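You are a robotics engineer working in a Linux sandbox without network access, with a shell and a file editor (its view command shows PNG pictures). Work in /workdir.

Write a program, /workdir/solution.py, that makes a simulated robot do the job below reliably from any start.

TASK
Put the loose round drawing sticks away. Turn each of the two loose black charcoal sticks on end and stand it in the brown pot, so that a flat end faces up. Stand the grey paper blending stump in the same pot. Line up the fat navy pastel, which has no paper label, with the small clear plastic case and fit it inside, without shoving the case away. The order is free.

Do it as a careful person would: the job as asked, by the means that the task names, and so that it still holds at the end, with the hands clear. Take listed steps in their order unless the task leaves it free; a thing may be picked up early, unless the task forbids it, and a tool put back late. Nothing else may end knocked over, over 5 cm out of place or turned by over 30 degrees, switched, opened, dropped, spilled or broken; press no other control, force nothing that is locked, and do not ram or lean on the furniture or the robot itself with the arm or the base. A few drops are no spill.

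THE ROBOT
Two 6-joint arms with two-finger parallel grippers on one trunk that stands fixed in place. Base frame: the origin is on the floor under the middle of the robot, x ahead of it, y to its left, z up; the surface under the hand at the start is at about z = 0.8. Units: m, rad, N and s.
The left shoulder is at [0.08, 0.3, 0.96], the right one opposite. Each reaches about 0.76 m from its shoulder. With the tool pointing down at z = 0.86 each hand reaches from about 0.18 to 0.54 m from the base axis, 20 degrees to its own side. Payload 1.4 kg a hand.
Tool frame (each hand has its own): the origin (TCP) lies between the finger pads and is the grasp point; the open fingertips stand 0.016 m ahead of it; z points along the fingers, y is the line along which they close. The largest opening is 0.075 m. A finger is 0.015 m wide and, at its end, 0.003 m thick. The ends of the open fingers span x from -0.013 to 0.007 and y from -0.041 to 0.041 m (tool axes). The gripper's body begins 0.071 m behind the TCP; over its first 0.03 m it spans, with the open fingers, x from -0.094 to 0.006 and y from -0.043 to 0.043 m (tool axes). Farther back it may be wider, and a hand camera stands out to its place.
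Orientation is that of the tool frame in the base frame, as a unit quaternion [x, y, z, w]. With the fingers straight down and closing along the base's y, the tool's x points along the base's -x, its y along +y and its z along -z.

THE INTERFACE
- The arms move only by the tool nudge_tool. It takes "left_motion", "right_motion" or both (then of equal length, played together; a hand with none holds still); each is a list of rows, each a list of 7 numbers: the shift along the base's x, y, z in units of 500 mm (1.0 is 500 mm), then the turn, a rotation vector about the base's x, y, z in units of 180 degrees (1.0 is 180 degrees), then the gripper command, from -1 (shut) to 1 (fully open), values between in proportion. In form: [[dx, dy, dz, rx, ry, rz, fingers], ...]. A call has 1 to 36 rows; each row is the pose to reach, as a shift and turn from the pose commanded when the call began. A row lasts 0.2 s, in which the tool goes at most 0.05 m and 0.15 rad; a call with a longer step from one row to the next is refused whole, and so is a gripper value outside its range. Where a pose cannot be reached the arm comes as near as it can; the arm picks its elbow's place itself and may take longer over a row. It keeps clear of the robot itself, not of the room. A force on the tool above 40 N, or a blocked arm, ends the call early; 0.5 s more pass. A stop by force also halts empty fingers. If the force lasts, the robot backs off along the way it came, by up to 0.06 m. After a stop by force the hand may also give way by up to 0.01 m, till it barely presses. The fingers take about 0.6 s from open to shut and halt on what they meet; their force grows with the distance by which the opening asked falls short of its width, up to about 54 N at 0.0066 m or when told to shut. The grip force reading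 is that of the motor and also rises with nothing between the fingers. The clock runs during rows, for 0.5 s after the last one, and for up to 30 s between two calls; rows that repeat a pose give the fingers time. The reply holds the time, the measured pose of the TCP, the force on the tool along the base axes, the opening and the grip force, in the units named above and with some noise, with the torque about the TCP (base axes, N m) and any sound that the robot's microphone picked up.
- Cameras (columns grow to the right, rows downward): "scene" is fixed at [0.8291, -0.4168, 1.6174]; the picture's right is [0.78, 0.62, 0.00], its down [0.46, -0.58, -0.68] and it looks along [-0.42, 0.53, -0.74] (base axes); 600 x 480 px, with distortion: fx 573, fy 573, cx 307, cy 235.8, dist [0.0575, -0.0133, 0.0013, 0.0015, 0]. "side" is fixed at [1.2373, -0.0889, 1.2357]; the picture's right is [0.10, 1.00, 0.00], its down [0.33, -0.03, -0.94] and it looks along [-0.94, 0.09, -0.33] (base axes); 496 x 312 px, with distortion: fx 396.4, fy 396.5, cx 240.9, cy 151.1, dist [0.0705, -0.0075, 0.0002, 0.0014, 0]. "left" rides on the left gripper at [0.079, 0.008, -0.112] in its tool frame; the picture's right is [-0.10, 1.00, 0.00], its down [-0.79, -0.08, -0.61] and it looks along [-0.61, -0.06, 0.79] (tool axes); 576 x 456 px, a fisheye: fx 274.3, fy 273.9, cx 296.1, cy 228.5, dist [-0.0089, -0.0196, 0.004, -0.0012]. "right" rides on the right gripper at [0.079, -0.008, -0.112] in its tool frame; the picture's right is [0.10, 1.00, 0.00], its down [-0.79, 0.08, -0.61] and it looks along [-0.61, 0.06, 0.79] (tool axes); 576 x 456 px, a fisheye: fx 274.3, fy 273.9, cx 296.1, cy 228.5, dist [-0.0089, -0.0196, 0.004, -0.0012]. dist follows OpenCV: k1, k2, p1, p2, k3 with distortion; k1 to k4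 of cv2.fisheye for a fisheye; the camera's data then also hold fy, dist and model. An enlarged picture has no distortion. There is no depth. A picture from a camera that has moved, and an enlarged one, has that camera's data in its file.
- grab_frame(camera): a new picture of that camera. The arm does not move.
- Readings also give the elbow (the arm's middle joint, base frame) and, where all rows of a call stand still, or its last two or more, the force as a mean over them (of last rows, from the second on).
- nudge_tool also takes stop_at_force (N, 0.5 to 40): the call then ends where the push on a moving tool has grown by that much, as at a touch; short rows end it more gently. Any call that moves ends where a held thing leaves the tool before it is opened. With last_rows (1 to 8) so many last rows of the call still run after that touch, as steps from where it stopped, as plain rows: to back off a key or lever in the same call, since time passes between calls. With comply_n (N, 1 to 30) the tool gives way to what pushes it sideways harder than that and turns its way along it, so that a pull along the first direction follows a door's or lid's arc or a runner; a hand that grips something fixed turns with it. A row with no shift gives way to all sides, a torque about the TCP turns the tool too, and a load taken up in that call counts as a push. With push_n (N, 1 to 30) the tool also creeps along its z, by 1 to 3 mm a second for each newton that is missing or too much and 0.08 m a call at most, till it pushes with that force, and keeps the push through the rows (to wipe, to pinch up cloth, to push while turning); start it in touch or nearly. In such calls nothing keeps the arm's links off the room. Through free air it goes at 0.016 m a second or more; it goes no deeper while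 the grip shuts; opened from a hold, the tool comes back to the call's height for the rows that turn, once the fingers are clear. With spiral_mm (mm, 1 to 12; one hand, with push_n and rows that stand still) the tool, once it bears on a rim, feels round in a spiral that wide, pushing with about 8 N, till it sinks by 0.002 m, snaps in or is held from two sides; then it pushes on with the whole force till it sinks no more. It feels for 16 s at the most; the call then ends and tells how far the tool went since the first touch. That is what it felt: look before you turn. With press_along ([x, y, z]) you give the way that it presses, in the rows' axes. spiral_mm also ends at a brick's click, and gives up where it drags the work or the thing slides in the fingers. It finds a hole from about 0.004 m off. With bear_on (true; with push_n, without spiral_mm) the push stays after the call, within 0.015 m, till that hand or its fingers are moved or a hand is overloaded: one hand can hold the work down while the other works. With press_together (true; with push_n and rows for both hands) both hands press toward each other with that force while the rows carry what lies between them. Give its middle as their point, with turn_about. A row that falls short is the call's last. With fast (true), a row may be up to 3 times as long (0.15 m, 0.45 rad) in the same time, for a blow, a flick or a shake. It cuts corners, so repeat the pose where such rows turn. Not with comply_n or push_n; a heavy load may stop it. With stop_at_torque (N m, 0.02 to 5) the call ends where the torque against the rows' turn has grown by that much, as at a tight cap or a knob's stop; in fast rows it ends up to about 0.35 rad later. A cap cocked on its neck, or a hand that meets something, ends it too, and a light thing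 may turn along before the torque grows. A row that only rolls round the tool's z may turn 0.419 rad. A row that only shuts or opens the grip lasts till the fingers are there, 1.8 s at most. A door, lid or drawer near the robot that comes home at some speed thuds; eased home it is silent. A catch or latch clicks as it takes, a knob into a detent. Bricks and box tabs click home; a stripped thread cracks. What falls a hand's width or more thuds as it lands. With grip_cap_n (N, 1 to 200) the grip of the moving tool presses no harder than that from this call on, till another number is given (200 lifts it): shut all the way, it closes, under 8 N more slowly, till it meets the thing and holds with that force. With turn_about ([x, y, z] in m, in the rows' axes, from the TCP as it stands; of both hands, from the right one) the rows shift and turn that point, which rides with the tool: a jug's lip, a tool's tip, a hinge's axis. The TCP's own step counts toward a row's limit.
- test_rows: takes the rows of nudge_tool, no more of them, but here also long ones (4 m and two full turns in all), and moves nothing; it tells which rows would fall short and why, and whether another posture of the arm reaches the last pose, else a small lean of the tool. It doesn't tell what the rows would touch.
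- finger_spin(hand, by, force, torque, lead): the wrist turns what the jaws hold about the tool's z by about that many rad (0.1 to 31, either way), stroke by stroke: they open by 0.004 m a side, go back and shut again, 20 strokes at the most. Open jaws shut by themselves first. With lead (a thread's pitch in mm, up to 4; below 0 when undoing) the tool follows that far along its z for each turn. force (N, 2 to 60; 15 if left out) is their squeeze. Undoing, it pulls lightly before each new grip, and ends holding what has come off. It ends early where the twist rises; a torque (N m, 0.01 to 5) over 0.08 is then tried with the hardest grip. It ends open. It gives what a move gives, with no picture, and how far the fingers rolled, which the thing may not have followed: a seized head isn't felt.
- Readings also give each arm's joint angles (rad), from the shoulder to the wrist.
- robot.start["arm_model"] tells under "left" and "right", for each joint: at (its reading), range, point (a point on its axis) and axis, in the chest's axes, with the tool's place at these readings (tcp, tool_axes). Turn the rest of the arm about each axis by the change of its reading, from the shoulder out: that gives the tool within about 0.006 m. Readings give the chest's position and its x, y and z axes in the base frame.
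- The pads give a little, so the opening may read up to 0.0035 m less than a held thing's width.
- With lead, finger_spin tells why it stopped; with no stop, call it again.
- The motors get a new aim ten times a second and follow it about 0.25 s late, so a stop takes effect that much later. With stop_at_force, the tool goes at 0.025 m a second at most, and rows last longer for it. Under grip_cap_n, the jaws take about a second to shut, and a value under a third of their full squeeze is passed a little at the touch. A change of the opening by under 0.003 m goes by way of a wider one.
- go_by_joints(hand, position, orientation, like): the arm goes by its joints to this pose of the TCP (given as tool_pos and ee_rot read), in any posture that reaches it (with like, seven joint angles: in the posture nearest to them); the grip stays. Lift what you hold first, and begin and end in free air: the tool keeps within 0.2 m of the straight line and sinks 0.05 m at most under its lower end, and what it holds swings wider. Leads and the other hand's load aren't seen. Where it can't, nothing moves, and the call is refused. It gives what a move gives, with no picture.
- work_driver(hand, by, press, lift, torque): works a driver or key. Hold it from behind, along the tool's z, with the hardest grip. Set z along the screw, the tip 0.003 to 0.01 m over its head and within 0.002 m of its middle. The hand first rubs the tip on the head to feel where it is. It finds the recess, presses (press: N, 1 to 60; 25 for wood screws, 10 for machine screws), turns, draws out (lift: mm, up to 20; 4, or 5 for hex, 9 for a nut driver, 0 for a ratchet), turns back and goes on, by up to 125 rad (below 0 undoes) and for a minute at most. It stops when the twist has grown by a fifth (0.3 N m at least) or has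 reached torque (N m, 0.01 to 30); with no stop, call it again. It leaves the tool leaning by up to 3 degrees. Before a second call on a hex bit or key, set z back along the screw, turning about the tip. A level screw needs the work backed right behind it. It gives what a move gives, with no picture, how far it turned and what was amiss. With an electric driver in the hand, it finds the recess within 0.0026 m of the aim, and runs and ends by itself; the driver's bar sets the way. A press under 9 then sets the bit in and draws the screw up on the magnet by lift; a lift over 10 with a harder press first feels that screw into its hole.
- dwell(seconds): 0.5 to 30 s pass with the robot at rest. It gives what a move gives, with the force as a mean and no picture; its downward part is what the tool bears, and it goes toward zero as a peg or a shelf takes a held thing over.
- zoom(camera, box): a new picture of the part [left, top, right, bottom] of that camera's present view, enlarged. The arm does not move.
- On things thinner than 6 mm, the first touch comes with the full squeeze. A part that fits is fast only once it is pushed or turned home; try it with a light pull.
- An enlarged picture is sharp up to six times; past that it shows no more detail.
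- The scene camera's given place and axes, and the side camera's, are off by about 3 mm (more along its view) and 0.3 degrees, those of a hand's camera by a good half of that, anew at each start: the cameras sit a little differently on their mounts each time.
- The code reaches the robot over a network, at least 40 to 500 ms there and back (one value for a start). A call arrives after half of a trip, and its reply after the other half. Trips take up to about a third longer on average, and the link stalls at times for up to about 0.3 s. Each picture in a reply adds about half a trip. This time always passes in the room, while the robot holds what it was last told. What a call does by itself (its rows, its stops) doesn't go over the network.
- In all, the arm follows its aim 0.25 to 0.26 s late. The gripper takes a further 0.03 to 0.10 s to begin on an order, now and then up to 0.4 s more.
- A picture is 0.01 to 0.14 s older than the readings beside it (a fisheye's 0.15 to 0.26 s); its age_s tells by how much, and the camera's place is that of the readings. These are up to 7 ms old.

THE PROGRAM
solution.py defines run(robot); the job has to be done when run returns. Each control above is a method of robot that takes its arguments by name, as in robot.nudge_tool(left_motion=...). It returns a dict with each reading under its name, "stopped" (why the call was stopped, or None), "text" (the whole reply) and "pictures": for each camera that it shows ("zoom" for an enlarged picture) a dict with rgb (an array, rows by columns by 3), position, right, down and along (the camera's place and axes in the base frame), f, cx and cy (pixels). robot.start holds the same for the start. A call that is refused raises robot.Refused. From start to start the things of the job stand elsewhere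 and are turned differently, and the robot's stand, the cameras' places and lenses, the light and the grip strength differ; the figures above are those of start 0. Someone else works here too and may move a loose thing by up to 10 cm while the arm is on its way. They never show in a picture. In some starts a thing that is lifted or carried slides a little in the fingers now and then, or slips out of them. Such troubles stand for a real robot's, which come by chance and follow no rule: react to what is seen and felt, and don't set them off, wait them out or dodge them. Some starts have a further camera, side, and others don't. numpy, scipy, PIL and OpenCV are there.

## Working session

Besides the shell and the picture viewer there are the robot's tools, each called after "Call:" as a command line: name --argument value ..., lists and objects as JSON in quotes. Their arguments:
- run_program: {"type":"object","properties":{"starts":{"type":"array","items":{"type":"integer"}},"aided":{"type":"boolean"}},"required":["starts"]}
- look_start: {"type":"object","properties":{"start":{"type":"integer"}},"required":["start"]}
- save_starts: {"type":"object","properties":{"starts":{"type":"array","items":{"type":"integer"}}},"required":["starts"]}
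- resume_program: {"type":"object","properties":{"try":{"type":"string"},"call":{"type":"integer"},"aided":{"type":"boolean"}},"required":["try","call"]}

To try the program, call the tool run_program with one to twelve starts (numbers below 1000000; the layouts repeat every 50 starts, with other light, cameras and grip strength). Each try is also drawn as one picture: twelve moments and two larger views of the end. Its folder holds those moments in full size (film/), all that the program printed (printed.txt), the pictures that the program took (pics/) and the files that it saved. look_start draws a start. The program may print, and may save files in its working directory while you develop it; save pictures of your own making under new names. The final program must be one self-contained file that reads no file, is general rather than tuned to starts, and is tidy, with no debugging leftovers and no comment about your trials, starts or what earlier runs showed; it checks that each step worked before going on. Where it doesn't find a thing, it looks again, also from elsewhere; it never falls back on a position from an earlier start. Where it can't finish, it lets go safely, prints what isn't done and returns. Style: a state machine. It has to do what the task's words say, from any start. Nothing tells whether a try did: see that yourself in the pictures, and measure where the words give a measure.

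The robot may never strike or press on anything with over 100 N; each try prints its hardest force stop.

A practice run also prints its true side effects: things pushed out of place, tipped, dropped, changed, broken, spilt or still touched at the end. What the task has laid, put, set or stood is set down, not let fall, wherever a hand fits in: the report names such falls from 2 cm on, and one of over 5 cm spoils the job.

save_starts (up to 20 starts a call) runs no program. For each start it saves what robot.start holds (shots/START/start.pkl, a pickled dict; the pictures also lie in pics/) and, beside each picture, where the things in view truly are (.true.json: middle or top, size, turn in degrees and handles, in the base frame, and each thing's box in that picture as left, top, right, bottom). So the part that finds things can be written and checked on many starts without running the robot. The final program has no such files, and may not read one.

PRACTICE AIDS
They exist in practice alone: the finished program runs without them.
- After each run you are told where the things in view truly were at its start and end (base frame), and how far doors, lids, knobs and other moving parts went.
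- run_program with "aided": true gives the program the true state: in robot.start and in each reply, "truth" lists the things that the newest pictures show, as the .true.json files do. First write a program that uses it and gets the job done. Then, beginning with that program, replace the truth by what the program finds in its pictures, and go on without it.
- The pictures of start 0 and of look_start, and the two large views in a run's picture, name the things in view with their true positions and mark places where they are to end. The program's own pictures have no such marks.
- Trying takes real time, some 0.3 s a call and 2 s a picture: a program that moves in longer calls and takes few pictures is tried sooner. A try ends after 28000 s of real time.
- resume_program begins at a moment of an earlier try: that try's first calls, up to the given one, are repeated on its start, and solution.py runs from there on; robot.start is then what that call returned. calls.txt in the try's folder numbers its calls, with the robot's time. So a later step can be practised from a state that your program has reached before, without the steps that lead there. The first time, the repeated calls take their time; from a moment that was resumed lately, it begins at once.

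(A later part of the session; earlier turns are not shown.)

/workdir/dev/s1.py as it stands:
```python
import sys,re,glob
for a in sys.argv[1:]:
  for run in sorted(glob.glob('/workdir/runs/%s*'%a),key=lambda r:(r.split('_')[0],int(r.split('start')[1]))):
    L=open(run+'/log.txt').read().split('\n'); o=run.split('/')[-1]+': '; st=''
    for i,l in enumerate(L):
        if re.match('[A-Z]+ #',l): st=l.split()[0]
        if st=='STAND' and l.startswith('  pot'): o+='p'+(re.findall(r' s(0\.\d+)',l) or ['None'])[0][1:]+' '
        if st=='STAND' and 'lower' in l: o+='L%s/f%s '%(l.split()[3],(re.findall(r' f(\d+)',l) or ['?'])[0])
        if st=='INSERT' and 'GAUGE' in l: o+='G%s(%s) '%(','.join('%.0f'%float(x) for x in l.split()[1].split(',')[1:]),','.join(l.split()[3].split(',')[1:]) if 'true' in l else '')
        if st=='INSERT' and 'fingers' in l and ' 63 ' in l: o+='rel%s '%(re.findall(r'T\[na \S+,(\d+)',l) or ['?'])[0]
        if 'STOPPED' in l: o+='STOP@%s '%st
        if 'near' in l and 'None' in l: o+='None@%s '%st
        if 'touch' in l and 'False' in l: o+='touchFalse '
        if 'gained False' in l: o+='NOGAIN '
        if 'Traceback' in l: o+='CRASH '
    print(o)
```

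Call:
run_program --starts '[39,23,25,27,8,9,11,15]' --aided true

```text
start 39: the program ran to its end; ended at 436 s after 181 calls; force stops 0; side effects: none; picture: runs/014_start39/film.png
truly, at the start (base frame, m): charcoal stick middle [0.47, -0.056, 0.805], turned 10.0 degrees; brush water pot middle [0.78, 0.037, 0.842], turned 157.0 degrees; charcoal stick middle [0.385, 0.02, 0.805], turned -6.0 degrees; paper blending stump middle [0.301, 0.174, 0.807], turned 101.0 degrees; fat pastel middle [0.375, -0.062, 0.811], turned -86.0 degrees; clear case top [0.382, -0.197, 0.804], turned 119.0 degrees; clear pastel case middle [0.382, -0.197, 0.813], turned 119.0 degrees; blue working pastel middle [0.594, 0.249, 0.812], turned -7.0 degrees; red working pastel middle [0.606, 0.285, 0.812], turned -1.0 degrees; pastel dish middle [0.6, 0.23, 0.807], turned -94.0 degrees; yellow working pastel middle [0.606, 0.213, 0.812], turned -1.0 degrees; green working pastel middle [0.594, 0.177, 0.812], turned -7.0 degrees; square pastel middle [0.56, -0.504, 0.815], turned -90.0 degrees; sanguine pastel pencil middle [0.64, 0.42, 0.804], turned -2.0 degrees; square pastel middle [0.58, -0.504, 0.815], turned -89.0 degrees; indigo pastel pencil middle [0.64, 0.455, 0.804], turned 2.0 degrees
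truly, at the end (base frame, m): charcoal stick middle [0.794, 0.024, 0.863], turned 119.0 degrees; brush water pot middle [0.78, 0.037, 0.842], turned 157.0 degrees; charcoal stick middle [0.758, 0.033, 0.865], turned 169.0 degrees; paper blending stump middle [0.786, 0.054, 0.868], turned -151.0 degrees; fat pastel middle [0.369, -0.197, 0.815], turned -56.0 degrees; clear case top [0.372, -0.2, 0.804], turned 124.0 degrees; clear pastel case middle [0.372, -0.2, 0.813], turned 124.0 degrees; square pastel middle [0.56, -0.504, 0.815], turned -90.0 degrees; square pastel middle [0.56, -0.551, 0.815], turned -90.0 degrees; square pastel middle [0.58, -0.504, 0.815], turned -89.0 degrees; square pastel middle [0.58, -0.55, 0.815], turned -90.0 degrees; square pastel middle [0.6, -0.503, 0.815], turned -90.0 degrees; square pastel middle [0.6, -0.55, 0.815], turned -90.0 degrees; square pastel middle [0.62, -0.503, 0.815], turned -90.0 degrees; square pastel middle [0.62, -0.551, 0.815], turned -90.0 degrees; indigo pastel pencil middle [0.64, 0.455, 0.804], turned 2.0 degrees
Everything is put away.
ap gr st ap gr al in ap gr st ap gr st la ap gr la ap gr st t=428

start 23: the program ran to its end; ended at 349 s after 172 calls; force stops 0; side effects: none; picture: runs/014_start23/film.png
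truly, at the start (base frame, m): charcoal stick middle [0.529, 0.087, 0.805], turned -157.0 degrees; brush water pot middle [0.798, 0.099, 0.842], turned 79.0 degrees; charcoal stick middle [0.48, 0.197, 0.805], turned -61.0 degrees; paper blending stump middle [0.339, 0.282, 0.807], turned 57.0 degrees; fat pastel middle [0.341, -0.03, 0.811], turned 112.0 degrees; clear case top [0.522, -0.124, 0.804], turned 121.0 degrees; clear pastel case middle [0.522, -0.124, 0.813], turned 121.0 degrees; square pastel middle [0.61, -0.404, 0.815], turned -90.0 degrees; green working pastel middle [0.644, 0.277, 0.812], turned -7.0 degrees; blue working pastel middle [0.644, 0.349, 0.812], turned -7.0 degrees; square pastel middle [0.63, -0.404, 0.815], turned -89.0 degrees; pastel dish middle [0.65, 0.33, 0.807], turned -94.0 degrees; yellow working pastel middle [0.656, 0.313, 0.812], turned -1.0 degrees; square pastel middle [0.61, -0.451, 0.815], turned -90.0 degrees; red working pastel middle [0.656, 0.385, 0.812], turned -1.0 degrees; square pastel middle [0.65, -0.403, 0.815], turned -90.0 degrees
truly, at the end (base frame, m): charcoal stick middle [0.812, 0.101, 0.861], turned 133.0 degrees; brush water pot middle [0.794, 0.101, 0.842], turned 81.0 degrees; charcoal stick middle [0.777, 0.1, 0.861], turned -44.0 degrees; paper blending stump middle [0.778, 0.116, 0.873], turned 142.0 degrees; fat pastel middle [0.52, -0.118, 0.815], turned 120.0 degrees; clear case top [0.524, -0.127, 0.804], turned 120.0 degrees; square pastel middle [0.61, -0.451, 0.815], turned -90.0 degrees; square pastel middle [0.61, -0.498, 0.815], turned -89.0 degrees; square pastel middle [0.61, -0.404, 0.815], turned -90.0 degrees; square pastel middle [0.61, -0.544, 0.815], turned -90.0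 degrees; square pastel middle [0.61, -0.592, 0.815], turned -90.0 degrees; square pastel middle [0.63, -0.45, 0.815], turned -90.0 degrees; square pastel middle [0.63, -0.498, 0.814], turned -90.0 degrees; square pastel middle [0.63, -0.404, 0.815], turned -89.0 degrees; square pastel middle [0.63, -0.545, 0.814], turned -90.0 degrees
Everything is put away.
ap gr st ap gr al in ap gr la ap gr st ap ap gr st t=344

start 25: the program ran to its end; ended at 349 s after 165 calls; force stops 0; side effects: none; picture: runs/014_start25/film.png
truly, at the start (base frame, m): charcoal stick middle [0.46, 0.134, 0.805], turned -61.0 degrees; brush water pot middle [0.766, 0.075, 0.842], turned -133.0 degrees; charcoal stick middle [0.433, -0.012, 0.805], turned -132.0 degrees; paper blending stump middle [0.355, -0.019, 0.807], turned 91.0 degrees; fat pastel middle [0.3, -0.069, 0.811], turned 169.0 degrees; clear case top [0.401, -0.23, 0.804], turned 88.0 degrees; clear pastel case middle [0.401, -0.23, 0.813], turned 88.0 degrees; blue working pastel middle [0.594, 0.299, 0.812], turned -7.0 degrees; pastel dish middle [0.6, 0.28, 0.807], turned -94.0 degrees; green working pastel middle [0.594, 0.227, 0.812], turned -7.0 degrees; red working pastel middle [0.606, 0.335, 0.812], turned -1.0 degrees; yellow working pastel middle [0.606, 0.263, 0.812], turned -1.0 degrees; square pastel middle [0.56, -0.454, 0.815], turned -90.0 degrees; square pastel middle [0.58, -0.454, 0.815], turned -89.0 degrees; square pastel middle [0.6, -0.453, 0.815], turned -90.0 degrees; square pastel middle [0.56, -0.501, 0.815], turned -90.0 degrees
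truly, at the end (base frame, m): charcoal stick middle [0.774, 0.066, 0.86], turned -78.0 degrees; brush water pot middle [0.766, 0.076, 0.842], turned -132.0 degrees; charcoal stick middle [0.753, 0.079, 0.86], turned -43.0 degrees; paper blending stump middle [0.751, 0.097, 0.876], turned 139.0 degrees; fat pastel middle [0.398, -0.232, 0.815], turned 92.0 degrees; clear case top [0.399, -0.231, 0.804], turned 92.0 degrees; clear pastel case middle [0.399, -0.231, 0.813], turned 92.0 degrees; square pastel middle [0.56, -0.454, 0.815], turned -90.0 degrees; square pastel middle [0.56, -0.501, 0.815], turned -90.0 degrees; square pastel middle [0.56, -0.548, 0.815], turned -89.0 degrees; square pastel middle [0.58, -0.454, 0.815], turned -89.0 degrees; square pastel middle [0.58, -0.5, 0.815], turned -90.0 degrees; square pastel middle [0.56, -0.594, 0.815], turned -90.0 degrees; square pastel middle [0.58, -0.548, 0.814], turned -90.0 degrees; square pastel middle [0.6, -0.453, 0.815], turned -90.0 degrees; square pastel middle [0.56, -0.642, 0.815], turned -90.0 degrees
Everything is put away.
ap gr st ap gr la ap gr st ap gr al in ap gr la ap gr st t=342

start 27: the program ran to its end; ended at 312 s after 148 calls; force stops 0; side effects: none; picture: runs/014_start27/film.png
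truly, at the start (base frame, m): charcoal stick middle [0.511, 0.144, 0.805], turned -115.0 degrees; brush water pot middle [0.692, 0.03, 0.842], turned 141.0 degrees; charcoal stick middle [0.455, -0.014, 0.805], turned -178.0 degrees; paper blending stump middle [0.4, 0.094, 0.807], turned 77.0 degrees; fat pastel middle [0.394, -0.189, 0.811], turned 154.0 degrees; clear case top [0.526, -0.239, 0.804], turned 81.0 degrees; clear pastel case middle [0.526, -0.239, 0.813], turned 81.0 degrees; blue working pastel middle [0.644, 0.299, 0.812], turned -7.0 degrees; green working pastel middle [0.644, 0.227, 0.812], turned -7.0 degrees; pastel dish middle [0.65, 0.28, 0.807], turned -94.0 degrees; yellow working pastel middle [0.656, 0.263, 0.812], turned -1.0 degrees; red working pastel middle [0.656, 0.335, 0.812], turned -1.0 degrees; square pastel middle [0.61, -0.501, 0.815], turned -90.0 degrees; square pastel middle [0.63, -0.5, 0.815], turned -90.0 degrees; square pastel middle [0.61, -0.548, 0.815], turned -89.0 degrees; sanguine pastel pencil middle [0.69, 0.47, 0.804], turned -2.0 degrees
truly, at the end (base frame, m): charcoal stick middle [0.706, 0.015, 0.863], turned -22.0 degrees; brush water pot middle [0.692, 0.03, 0.842], turned 140.0 degrees; charcoal stick middle [0.714, 0.027, 0.864], turned 144.0 degrees; paper blending stump middle [0.682, 0.018, 0.867], turned -99.0 degrees; fat pastel middle [0.524, -0.24, 0.815], turned 84.0 degrees; clear case top [0.525, -0.24, 0.804], turned 84.0 degrees; clear pastel case middle [0.525, -0.24, 0.813], turned 84.0 degrees; square pastel middle [0.61, -0.454, 0.815], turned -90.0 degrees; square pastel middle [0.61, -0.501, 0.815], turned -90.0 degrees; square pastel middle [0.61, -0.548, 0.815], turned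 -89.0 degrees; square pastel middle [0.61, -0.594, 0.815], turned -90.0 degrees; square pastel middle [0.63, -0.454, 0.815], turned -89.0 degrees; square pastel middle [0.63, -0.5, 0.815], turned -90.0 degrees; square pastel middle [0.63, -0.548, 0.814], turned -90.0 degrees
Everything is put away.
ap gr st ap gr st ap gr al in ap gr la ap gr st t=306

start 8: the program ran to its end; ended at 488 s after 234 calls; force stops 1, the hardest at 40 N; side effects: none; picture: runs/014_start8/film.png
truly, at the start (base frame, m): charcoal stick middle [0.547, 0.033, 0.805], turned -62.0 degrees; brush water pot middle [0.721, -0.009, 0.842], turned -155.0 degrees; charcoal stick middle [0.457, 0.11, 0.805], turned -97.0 degrees; paper blending stump middle [0.366, 0.225, 0.807], turned -149.0 degrees; fat pastel middle [0.385, 0.004, 0.811], turned -135.0 degrees; clear case top [0.359, -0.105, 0.804], turned -154.0 degrees; clear pastel case middle [0.359, -0.105, 0.813], turned -154.0 degrees; blue working pastel middle [0.644, 0.299, 0.812], turned -7.0 degrees; green working pastel middle [0.644, 0.227, 0.812], turned -7.0 degrees; pastel dish middle [0.65, 0.28, 0.807], turned -94.0 degrees; square pastel middle [0.61, -0.454, 0.815], turned -90.0 degrees; yellow working pastel middle [0.656, 0.263, 0.812], turned -1.0 degrees; red working pastel middle [0.656, 0.335, 0.812], turned -1.0 degrees; square pastel middle [0.63, -0.454, 0.815], turned -89.0 degrees; square pastel middle [0.61, -0.501, 0.815], turned -90.0 degrees; square pastel middle [0.65, -0.453, 0.815], turned -90.0 degrees
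truly, at the end (base frame, m): charcoal stick middle [0.715, -0.022, 0.86], turned -76.0 degrees; brush water pot middle [0.721, -0.009, 0.842], turned -155.0 degrees; charcoal stick middle [0.74, -0.008, 0.861], turned -126.0 degrees; paper blending stump middle [0.73, -0.006, 0.875], turned 140.0 degrees; fat pastel middle [0.359, -0.104, 0.815], turned -155.0 degrees; clear case top [0.36, -0.105, 0.804], turned -155.0 degrees; clear pastel case middle [0.36, -0.105, 0.813], turned -155.0 degrees; square pastel middle [0.61, -0.454, 0.815], turned -90.0 degrees; square pastel middle [0.61, -0.501, 0.815], turned -90.0 degrees; square pastel middle [0.61, -0.548, 0.815], turned -89.0 degrees; square pastel middle [0.63, -0.454, 0.815], turned -89.0 degrees; square pastel middle [0.63, -0.5, 0.815], turned -90.0 degrees; square pastel middle [0.61, -0.594, 0.815], turned -90.0 degrees; square pastel middle [0.63, -0.548, 0.814], turned -90.0 degrees; square pastel middle [0.65, -0.453, 0.815], turned -90.0 degrees; square pastel middle [0.65, -0.5, 0.815], turned -90.0 degrees
STOP 52 stopped in row 27 (left hand): the arm was blocked; the commanded pose is now th
STOP 105 stopped in row 10 (right hand): the force on the tool passed its limit at 40 N (
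STOP 111 stopped in row 6 (right hand): the held thing left the tool; the commanded pose 
Everything is put away.
ap gr st ap gr st re st ap gr al in ap gr la ap gr st ap ap ap ap gr la ap gr st t=482

start 9: the program ran to its end; ended at 276 s after 131 calls; force stops 0; side effects: none; picture: runs/014_start9/film.png
truly, at the start (base frame, m): charcoal stick middle [0.493, 0.051, 0.805], turned -59.0 degrees; brush water pot middle [0.593, 0.026, 0.842], turned -4.0 degrees; charcoal stick middle [0.441, 0.229, 0.805], turned 121.0 degrees; paper blending stump middle [0.303, 0.22, 0.807], turned 40.0 degrees; fat pastel middle [0.359, -0.161, 0.811], turned -10.0 degrees; clear case top [0.4, 0.005, 0.804], turned -97.0 degrees; square pastel middle [0.56, -0.404, 0.815], turned -90.0 degrees; green working pastel middle [0.594, 0.277, 0.812], turned -7.0 degrees; blue working pastel middle [0.594, 0.349, 0.812], turned -7.0 degrees; square pastel middle [0.58, -0.404, 0.815], turned -89.0 degrees; yellow working pastel middle [0.606, 0.313, 0.812], turned -1.0 degrees; pastel dish middle [0.6, 0.33, 0.807], turned -94.0 degrees; square pastel middle [0.56, -0.451, 0.815], turned -90.0 degrees; red working pastel middle [0.606, 0.385, 0.812], turned -1.0 degrees; square pastel middle [0.58, -0.45, 0.815], turned -90.0 degrees; square pastel middle [0.58, -0.498, 0.814], turned -90.0 degrees
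truly, at the end (base frame, m): charcoal stick middle [0.598, 0.047, 0.864], turned 47.0 degrees; brush water pot middle [0.593, 0.026, 0.842], turned -4.0 degrees; charcoal stick middle [0.607, 0.039, 0.863], turned 53.0 degrees; paper blending stump middle [0.607, 0.006, 0.875], turned -42.0 degrees; fat pastel middle [0.4, 0.007, 0.815], turned -96.0 degrees; clear case top [0.399, 0.004, 0.804], turned -98.0 degrees; square pastel middle [0.56, -0.498, 0.815], turned -89.0 degrees; square pastel middle [0.56, -0.451, 0.815], turned -90.0 degrees; square pastel middle [0.56, -0.544, 0.815], turned -90.0 degrees; square pastel middle [0.56, -0.404, 0.815], turned -90.0 degrees; square pastel middle [0.56, -0.592, 0.815], turned -90.0 degrees; square pastel middle [0.58, -0.498, 0.814], turned -90.0 degrees; square pastel middle [0.58, -0.45, 0.815], turned -90.0 degrees; square pastel middle [0.58, -0.545, 0.814], turned -90.0 degrees; square pastel middle [0.58, -0.404, 0.815], turned -89.0 degrees; square pastel middle [0.58, -0.592, 0.815], turned -90.0 degrees
Everything is put away.
ap gr st ap gr st ap gr al in ap gr la ap gr st t=271

start 11: the program ran to its end; ended at 1164 s after 526 calls; force stops 0; side effects: pastele was pushed out of place; pastelc was pushed out of place; pasteld was pushed out of place; navy long was pushed out of place; picture: runs/014_start11/film.png
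truly, at the start (base frame, m): charcoal stick middle [0.52, 0.101, 0.805], turned -122.0 degrees; brush water pot middle [0.723, 0.083, 0.842], turned 93.0 degrees; charcoal stick middle [0.348, 0.167, 0.805], turned 171.0 degrees; paper blending stump middle [0.386, 0.302, 0.807], turned 120.0 degrees; fat pastel middle [0.521, -0.01, 0.811], turned -140.0 degrees; clear case top [0.395, -0.138, 0.804], turned 59.0 degrees; clear pastel case middle [0.395, -0.138, 0.813], turned 59.0 degrees; square pastel middle [0.61, -0.404, 0.815], turned -90.0 degrees; green working pastel middle [0.644, 0.277, 0.812], turned -7.0 degrees; blue working pastel middle [0.644, 0.349, 0.812], turned -7.0 degrees; square pastel middle [0.63, -0.404, 0.815], turned -89.0 degrees; pastel dish middle [0.65, 0.33, 0.807], turned -94.0 degrees; yellow working pastel middle [0.656, 0.313, 0.812], turned -1.0 degrees; square pastel middle [0.61, -0.451, 0.815], turned -90.0 degrees; red working pastel middle [0.656, 0.385, 0.812], turned -1.0 degrees; square pastel middle [0.63, -0.45, 0.815], turned -90.0 degrees
truly, at the end (base frame, m): charcoal stick middle [0.736, 0.1, 0.863], turned 12.0 degrees; brush water pot middle [0.723, 0.083, 0.842], turned 93.0 degrees; charcoal stick middle [0.738, 0.068, 0.864], turned 121.0 degrees; paper blending stump middle [0.736, 0.085, 0.866], turned 1.0 degrees; fat pastel middle [0.532, -0.017, 0.811], turned -135.0 degrees; clear case top [0.401, -0.129, 0.804], turned 45.0 degrees; square pastel middle [0.598, -0.449, 0.821], turned -89.0 degrees; square pastel middle [0.599, -0.497, 0.821], turned -89.0 degrees; clear pastel case middle [0.401, -0.129, 0.813], turned 45.0 degrees; square pastel middle [0.599, -0.402, 0.815], turned -89.0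 degrees; square pastel middle [0.598, -0.355, 0.815], turned -90.0 degrees; square pastel middle [0.618, -0.449, 0.814], turned -90.0 degrees; square pastel middle [0.619, -0.496, 0.814], turned -90.0 degrees; square pastel middle [0.618, -0.402, 0.815], turned -90.0 degrees; square pastel middle [0.618, -0.355, 0.815], turned -90.0 degrees; square pastel middle [0.638, -0.449, 0.815], turned -90.0 degrees
STOP 189 stopped in row 7 (right hand): the held thing left the tool; the commanded pose 
Not done: a charcoal stick is not seen to stand in the pot; the navy pastel is not seen to lie in its case
ap gr st ap gr st ap gr st ap ap gr st re st la ap gr st la ap ap gr st la ap ap gr ap ap ap ap ap ap ap ap ap gr al in al re la ap t=1164

start 15: the program ran to its end; ended at 223 s after 117 calls; force stops 0; side effects: none; picture: runs/014_start15/film.png
truly, at the start (base frame, m): charcoal stick middle [0.48, 0.108, 0.805], turned -110.0 degrees; brush water pot middle [0.699, 0.167, 0.842], turned -91.0 degrees; charcoal stick middle [0.43, 0.16, 0.805], turned -90.0 degrees; paper blending stump middle [0.357, 0.203, 0.807], turned -71.0 degrees; fat pastel middle [0.276, -0.128, 0.811], turned -96.0 degrees; clear case top [0.442, -0.207, 0.804], turned 116.0 degrees; clear pastel case middle [0.442, -0.207, 0.813], turned 116.0 degrees; square pastel middle [0.56, -0.404, 0.815], turned -90.0 degrees; green working pastel middle [0.594, 0.277, 0.812], turned -7.0 degrees; blue working pastel middle [0.594, 0.349, 0.812], turned -7.0 degrees; yellow working pastel middle [0.606, 0.313, 0.812], turned -1.0 degrees; pastel dish middle [0.6, 0.33, 0.807], turned -94.0 degrees; square pastel middle [0.58, -0.404, 0.815], turned -89.0 degrees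; square pastel middle [0.56, -0.451, 0.815], turned -90.0 degrees; red working pastel middle [0.606, 0.385, 0.812], turned -1.0 degrees; square pastel middle [0.6, -0.403, 0.815], turned -90.0 degrees
truly, at the end (base frame, m): charcoal stick middle [0.713, 0.18, 0.862], turned 95.0 degrees; brush water pot middle [0.699, 0.167, 0.842], turned -91.0 degrees; charcoal stick middle [0.709, 0.146, 0.865], turned -71.0 degrees; paper blending stump middle [0.711, 0.162, 0.866], turned -22.0 degrees; fat pastel middle [0.441, -0.207, 0.815], turned -63.0 degrees; clear case top [0.441, -0.207, 0.804], turned 117.0 degrees; square pastel middle [0.56, -0.451, 0.815], turned -90.0 degrees; square pastel middle [0.56, -0.498, 0.815], turned -89.0 degrees; square pastel middle [0.56, -0.404, 0.815], turned -90.0 degrees; square pastel middle [0.56, -0.544, 0.815], turned -90.0 degrees; clear pastel case middle [0.441, -0.207, 0.813], turned 117.0 degrees; square pastel middle [0.56, -0.592, 0.815], turned -90.0 degrees; square pastel middle [0.58, -0.45, 0.815], turned -90.0 degrees; square pastel middle [0.58, -0.498, 0.814], turned -90.0 degrees; square pastel middle [0.58, -0.404, 0.815], turned -89.0 degrees; square pastel middle [0.58, -0.545, 0.814], turned -90.0 degrees
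Everything is put away.
ap gr st ap gr st ap gr st ap gr al in t=218
```

```bash
cd /workdir && python3 dev/s1.py 014 | cut -c1-260; grep -n -e 'spot' -e 'plan ' -e 'None' -e 'edge' -e 'gained' -e STOP runs/014_start11/log.txt | grep -v -e 'spot po' | cut -c1-130 | sed -n '1,75p'
```

```text
014_start8: p.75 L1.2/f804 p.62 L119.8/f904 STOP@RELOCATE p.71 L-21.1/f794 NOGAIN rel830 STOP@GRIP STOP@GRIP p.70 L1.6/f804 None@APPROACH None@APPROACH None@APPROACH p.51 L-0.1/f803 
014_start9: p.62 L3.2/f804 p.46 L0.2/f863 rel830 p.74 L-2.4/f803 
014_start11: p.63 L-0.5/f811 p.50 L10.5/f804 p.56 L2.6/f814 None@APPROACH pone STOP@STAND None@APPROACH None@APPROACH None@GRIP None@APPROACH None@APPROACH None@APPROACH None@APPROACH 
014_start15: p.76 L-0.6/f804 p.74 L-1.0/f804 p.69 L-0.7/f804 rel831 
014_start23: p.71 L6.8/f804 rel835 p.69 L16.5/f804 L9.0/f804 None@APPROACH p.72 L0.3/f806 
014_start25: p.69 L-0.1/f850 p.52 L0.4/f808 rel832 p.47 L-0.9/f810 
014_start27: p.69 L-1.7/f806 p.65 L3.1/f802 rel830 p.64 L-0.2/f804 
014_start39: p.60 L4.1/f803 rel832 p.48 L8.7/f804 p.60 p.54 L7.6/f804 
5:  spot ch ch 524,101,805 y58 s0.93 | ch 353,166,805 y171 s0.92 | ch 571,-425,805 y90 s0.89
6:  spot bl bl 392,301,807 y120 s0.92
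7:  spot na na 525,-9,812 y40 s0.76
8:  spot cl 
14:  edge 0.304 stood 0 boxed False things 7
16:  plan ch 524,101,805 y58 s0.93 left b22 r-3 cost 0.1 
37:  gained True
38:  spot ch ch 353,166,805 y171 s0.92 | ch 571,-426,805 y90 s0.89
39:  spot bl bl 392,301,807 y120 s0.92
40:  spot na na 525,-9,812 y39 s0.74
41:  spot cl 
47:  edge 0.304 stood 1 boxed False things 6
49:  plan ch 353,166,805 y171 s0.92 left b14 r0 cost 0.8 
70:  gained True
71:  spot ch ch 571,-426,805 y90 s0.89
72:  spot bl bl 392,301,807 y120 s0.92
73:  spot na na 525,-9,812 y39 s0.75
74:  spot cl 
75:  edge 0.304 stood 2 boxed False things 5
77:  plan bl 392,301,807 y120 s0.92 left b22 r0 cost 0.0 
97:  gained True
98:  spot ch ch 571,-426,805 y90 s0.89
99:  spot bl 
100:  spot na na 525,-9,812 y41 s0.75
101:  spot cl 
102:  edge 0.304 stood 3 boxed False things 4
104:  plan ch 571,-426,805 y90 s0.89 right b18 r6 cost 6.6 
107:  near #159 None d   T[ch 738,68,864 y121 t72 f803]
111:  spot ch ch 571,-426,805 y90 s0.89
112:  spot bl 
113:  spot na na 525,-9,812 y39 s0.74
114:  spot cl 
115:  edge 0.304 stood 3 boxed False things 4
117:  plan ch 571,-426,805 y90 s0.89 right b14 r-18 cost 7.2 
129:  pot #184 None d  tilt   T[po 723,83,842 y93 t0]
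135:   STOPPED stopped in row 7 (right hand): the held thing left the tool; the commanded pose is now the measured one
141:  spot ch ch 583,-375,805 y91 s0.88
142:  spot bl 
143:  spot na na 525,-9,812 y39 s0.75
144:  spot cl 
145:  edge 0.304 stood 3 boxed False things 4
147:  plan ch 583,-375,805 y91 s0.88 right b14 r-18 cost 6.3 
164:  spot ch ch 569,-374,805 y90 s0.88
165:  spot bl 
166:  spot na na 525,-9,812 y40 s0.75
167:  spot cl 
171:  edge 0.304 stood 3 boxed False things 4
173:  plan ch 569,-374,805 y90 s0.88 right b14 r6 cost 5.4 
177:  near #241 None d   T[ch 738,68,864 y121 t72 f803]
181:  spot ch ch 570,-373,805 y90 s0.88
182:  spot bl 
183:  spot na na 525,-9,812 y39 s0.75
184:  spot cl 
188:  edge 0.304 stood 3 boxed False things 4
190:  plan ch 570,-373,805 y90 s0.88 right b18 r-15 cost 7.8 
208:  spot ch ch 558,-376,805 y90 s0.89
209:  spot bl 
210:  spot na na 525,-9,812 y41 s0.75
211:  spot cl 
217:  edge 0.304 stood 3 boxed False things 4
219:  plan ch 558,-376,805 y90 s0.89 right b14 r0 cost 5.9 
222:  near #305 None d   T[ch 738,68,864 y121 t72 f803]
226:  spot ch ch 558,-376,805 y90 s0.90
227:  spot bl 
228:  spot na na 525,-9,812 y39 s0.75
229:  spot cl 
230:  edge 0.304 stood 3 boxed False things 4
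232:  plan ch 558,-376,805 y90 s0.90 right b14 r-12 cost 8.4 
240:  near #329 None d   T[ch 738,68,864 y121 t72 f803]
244:  spot ch ch 559,-376,805 y90 s0.89
245:  spot bl 
246:  spot na na 525,-9,812 y41 s0.75
247:  spot cl 
248:  edge 0.304 stood 3 boxed False things 4
250:  plan ch 559,-376,805 y90 s0.89 right b18 r12 cost 8.9 
```

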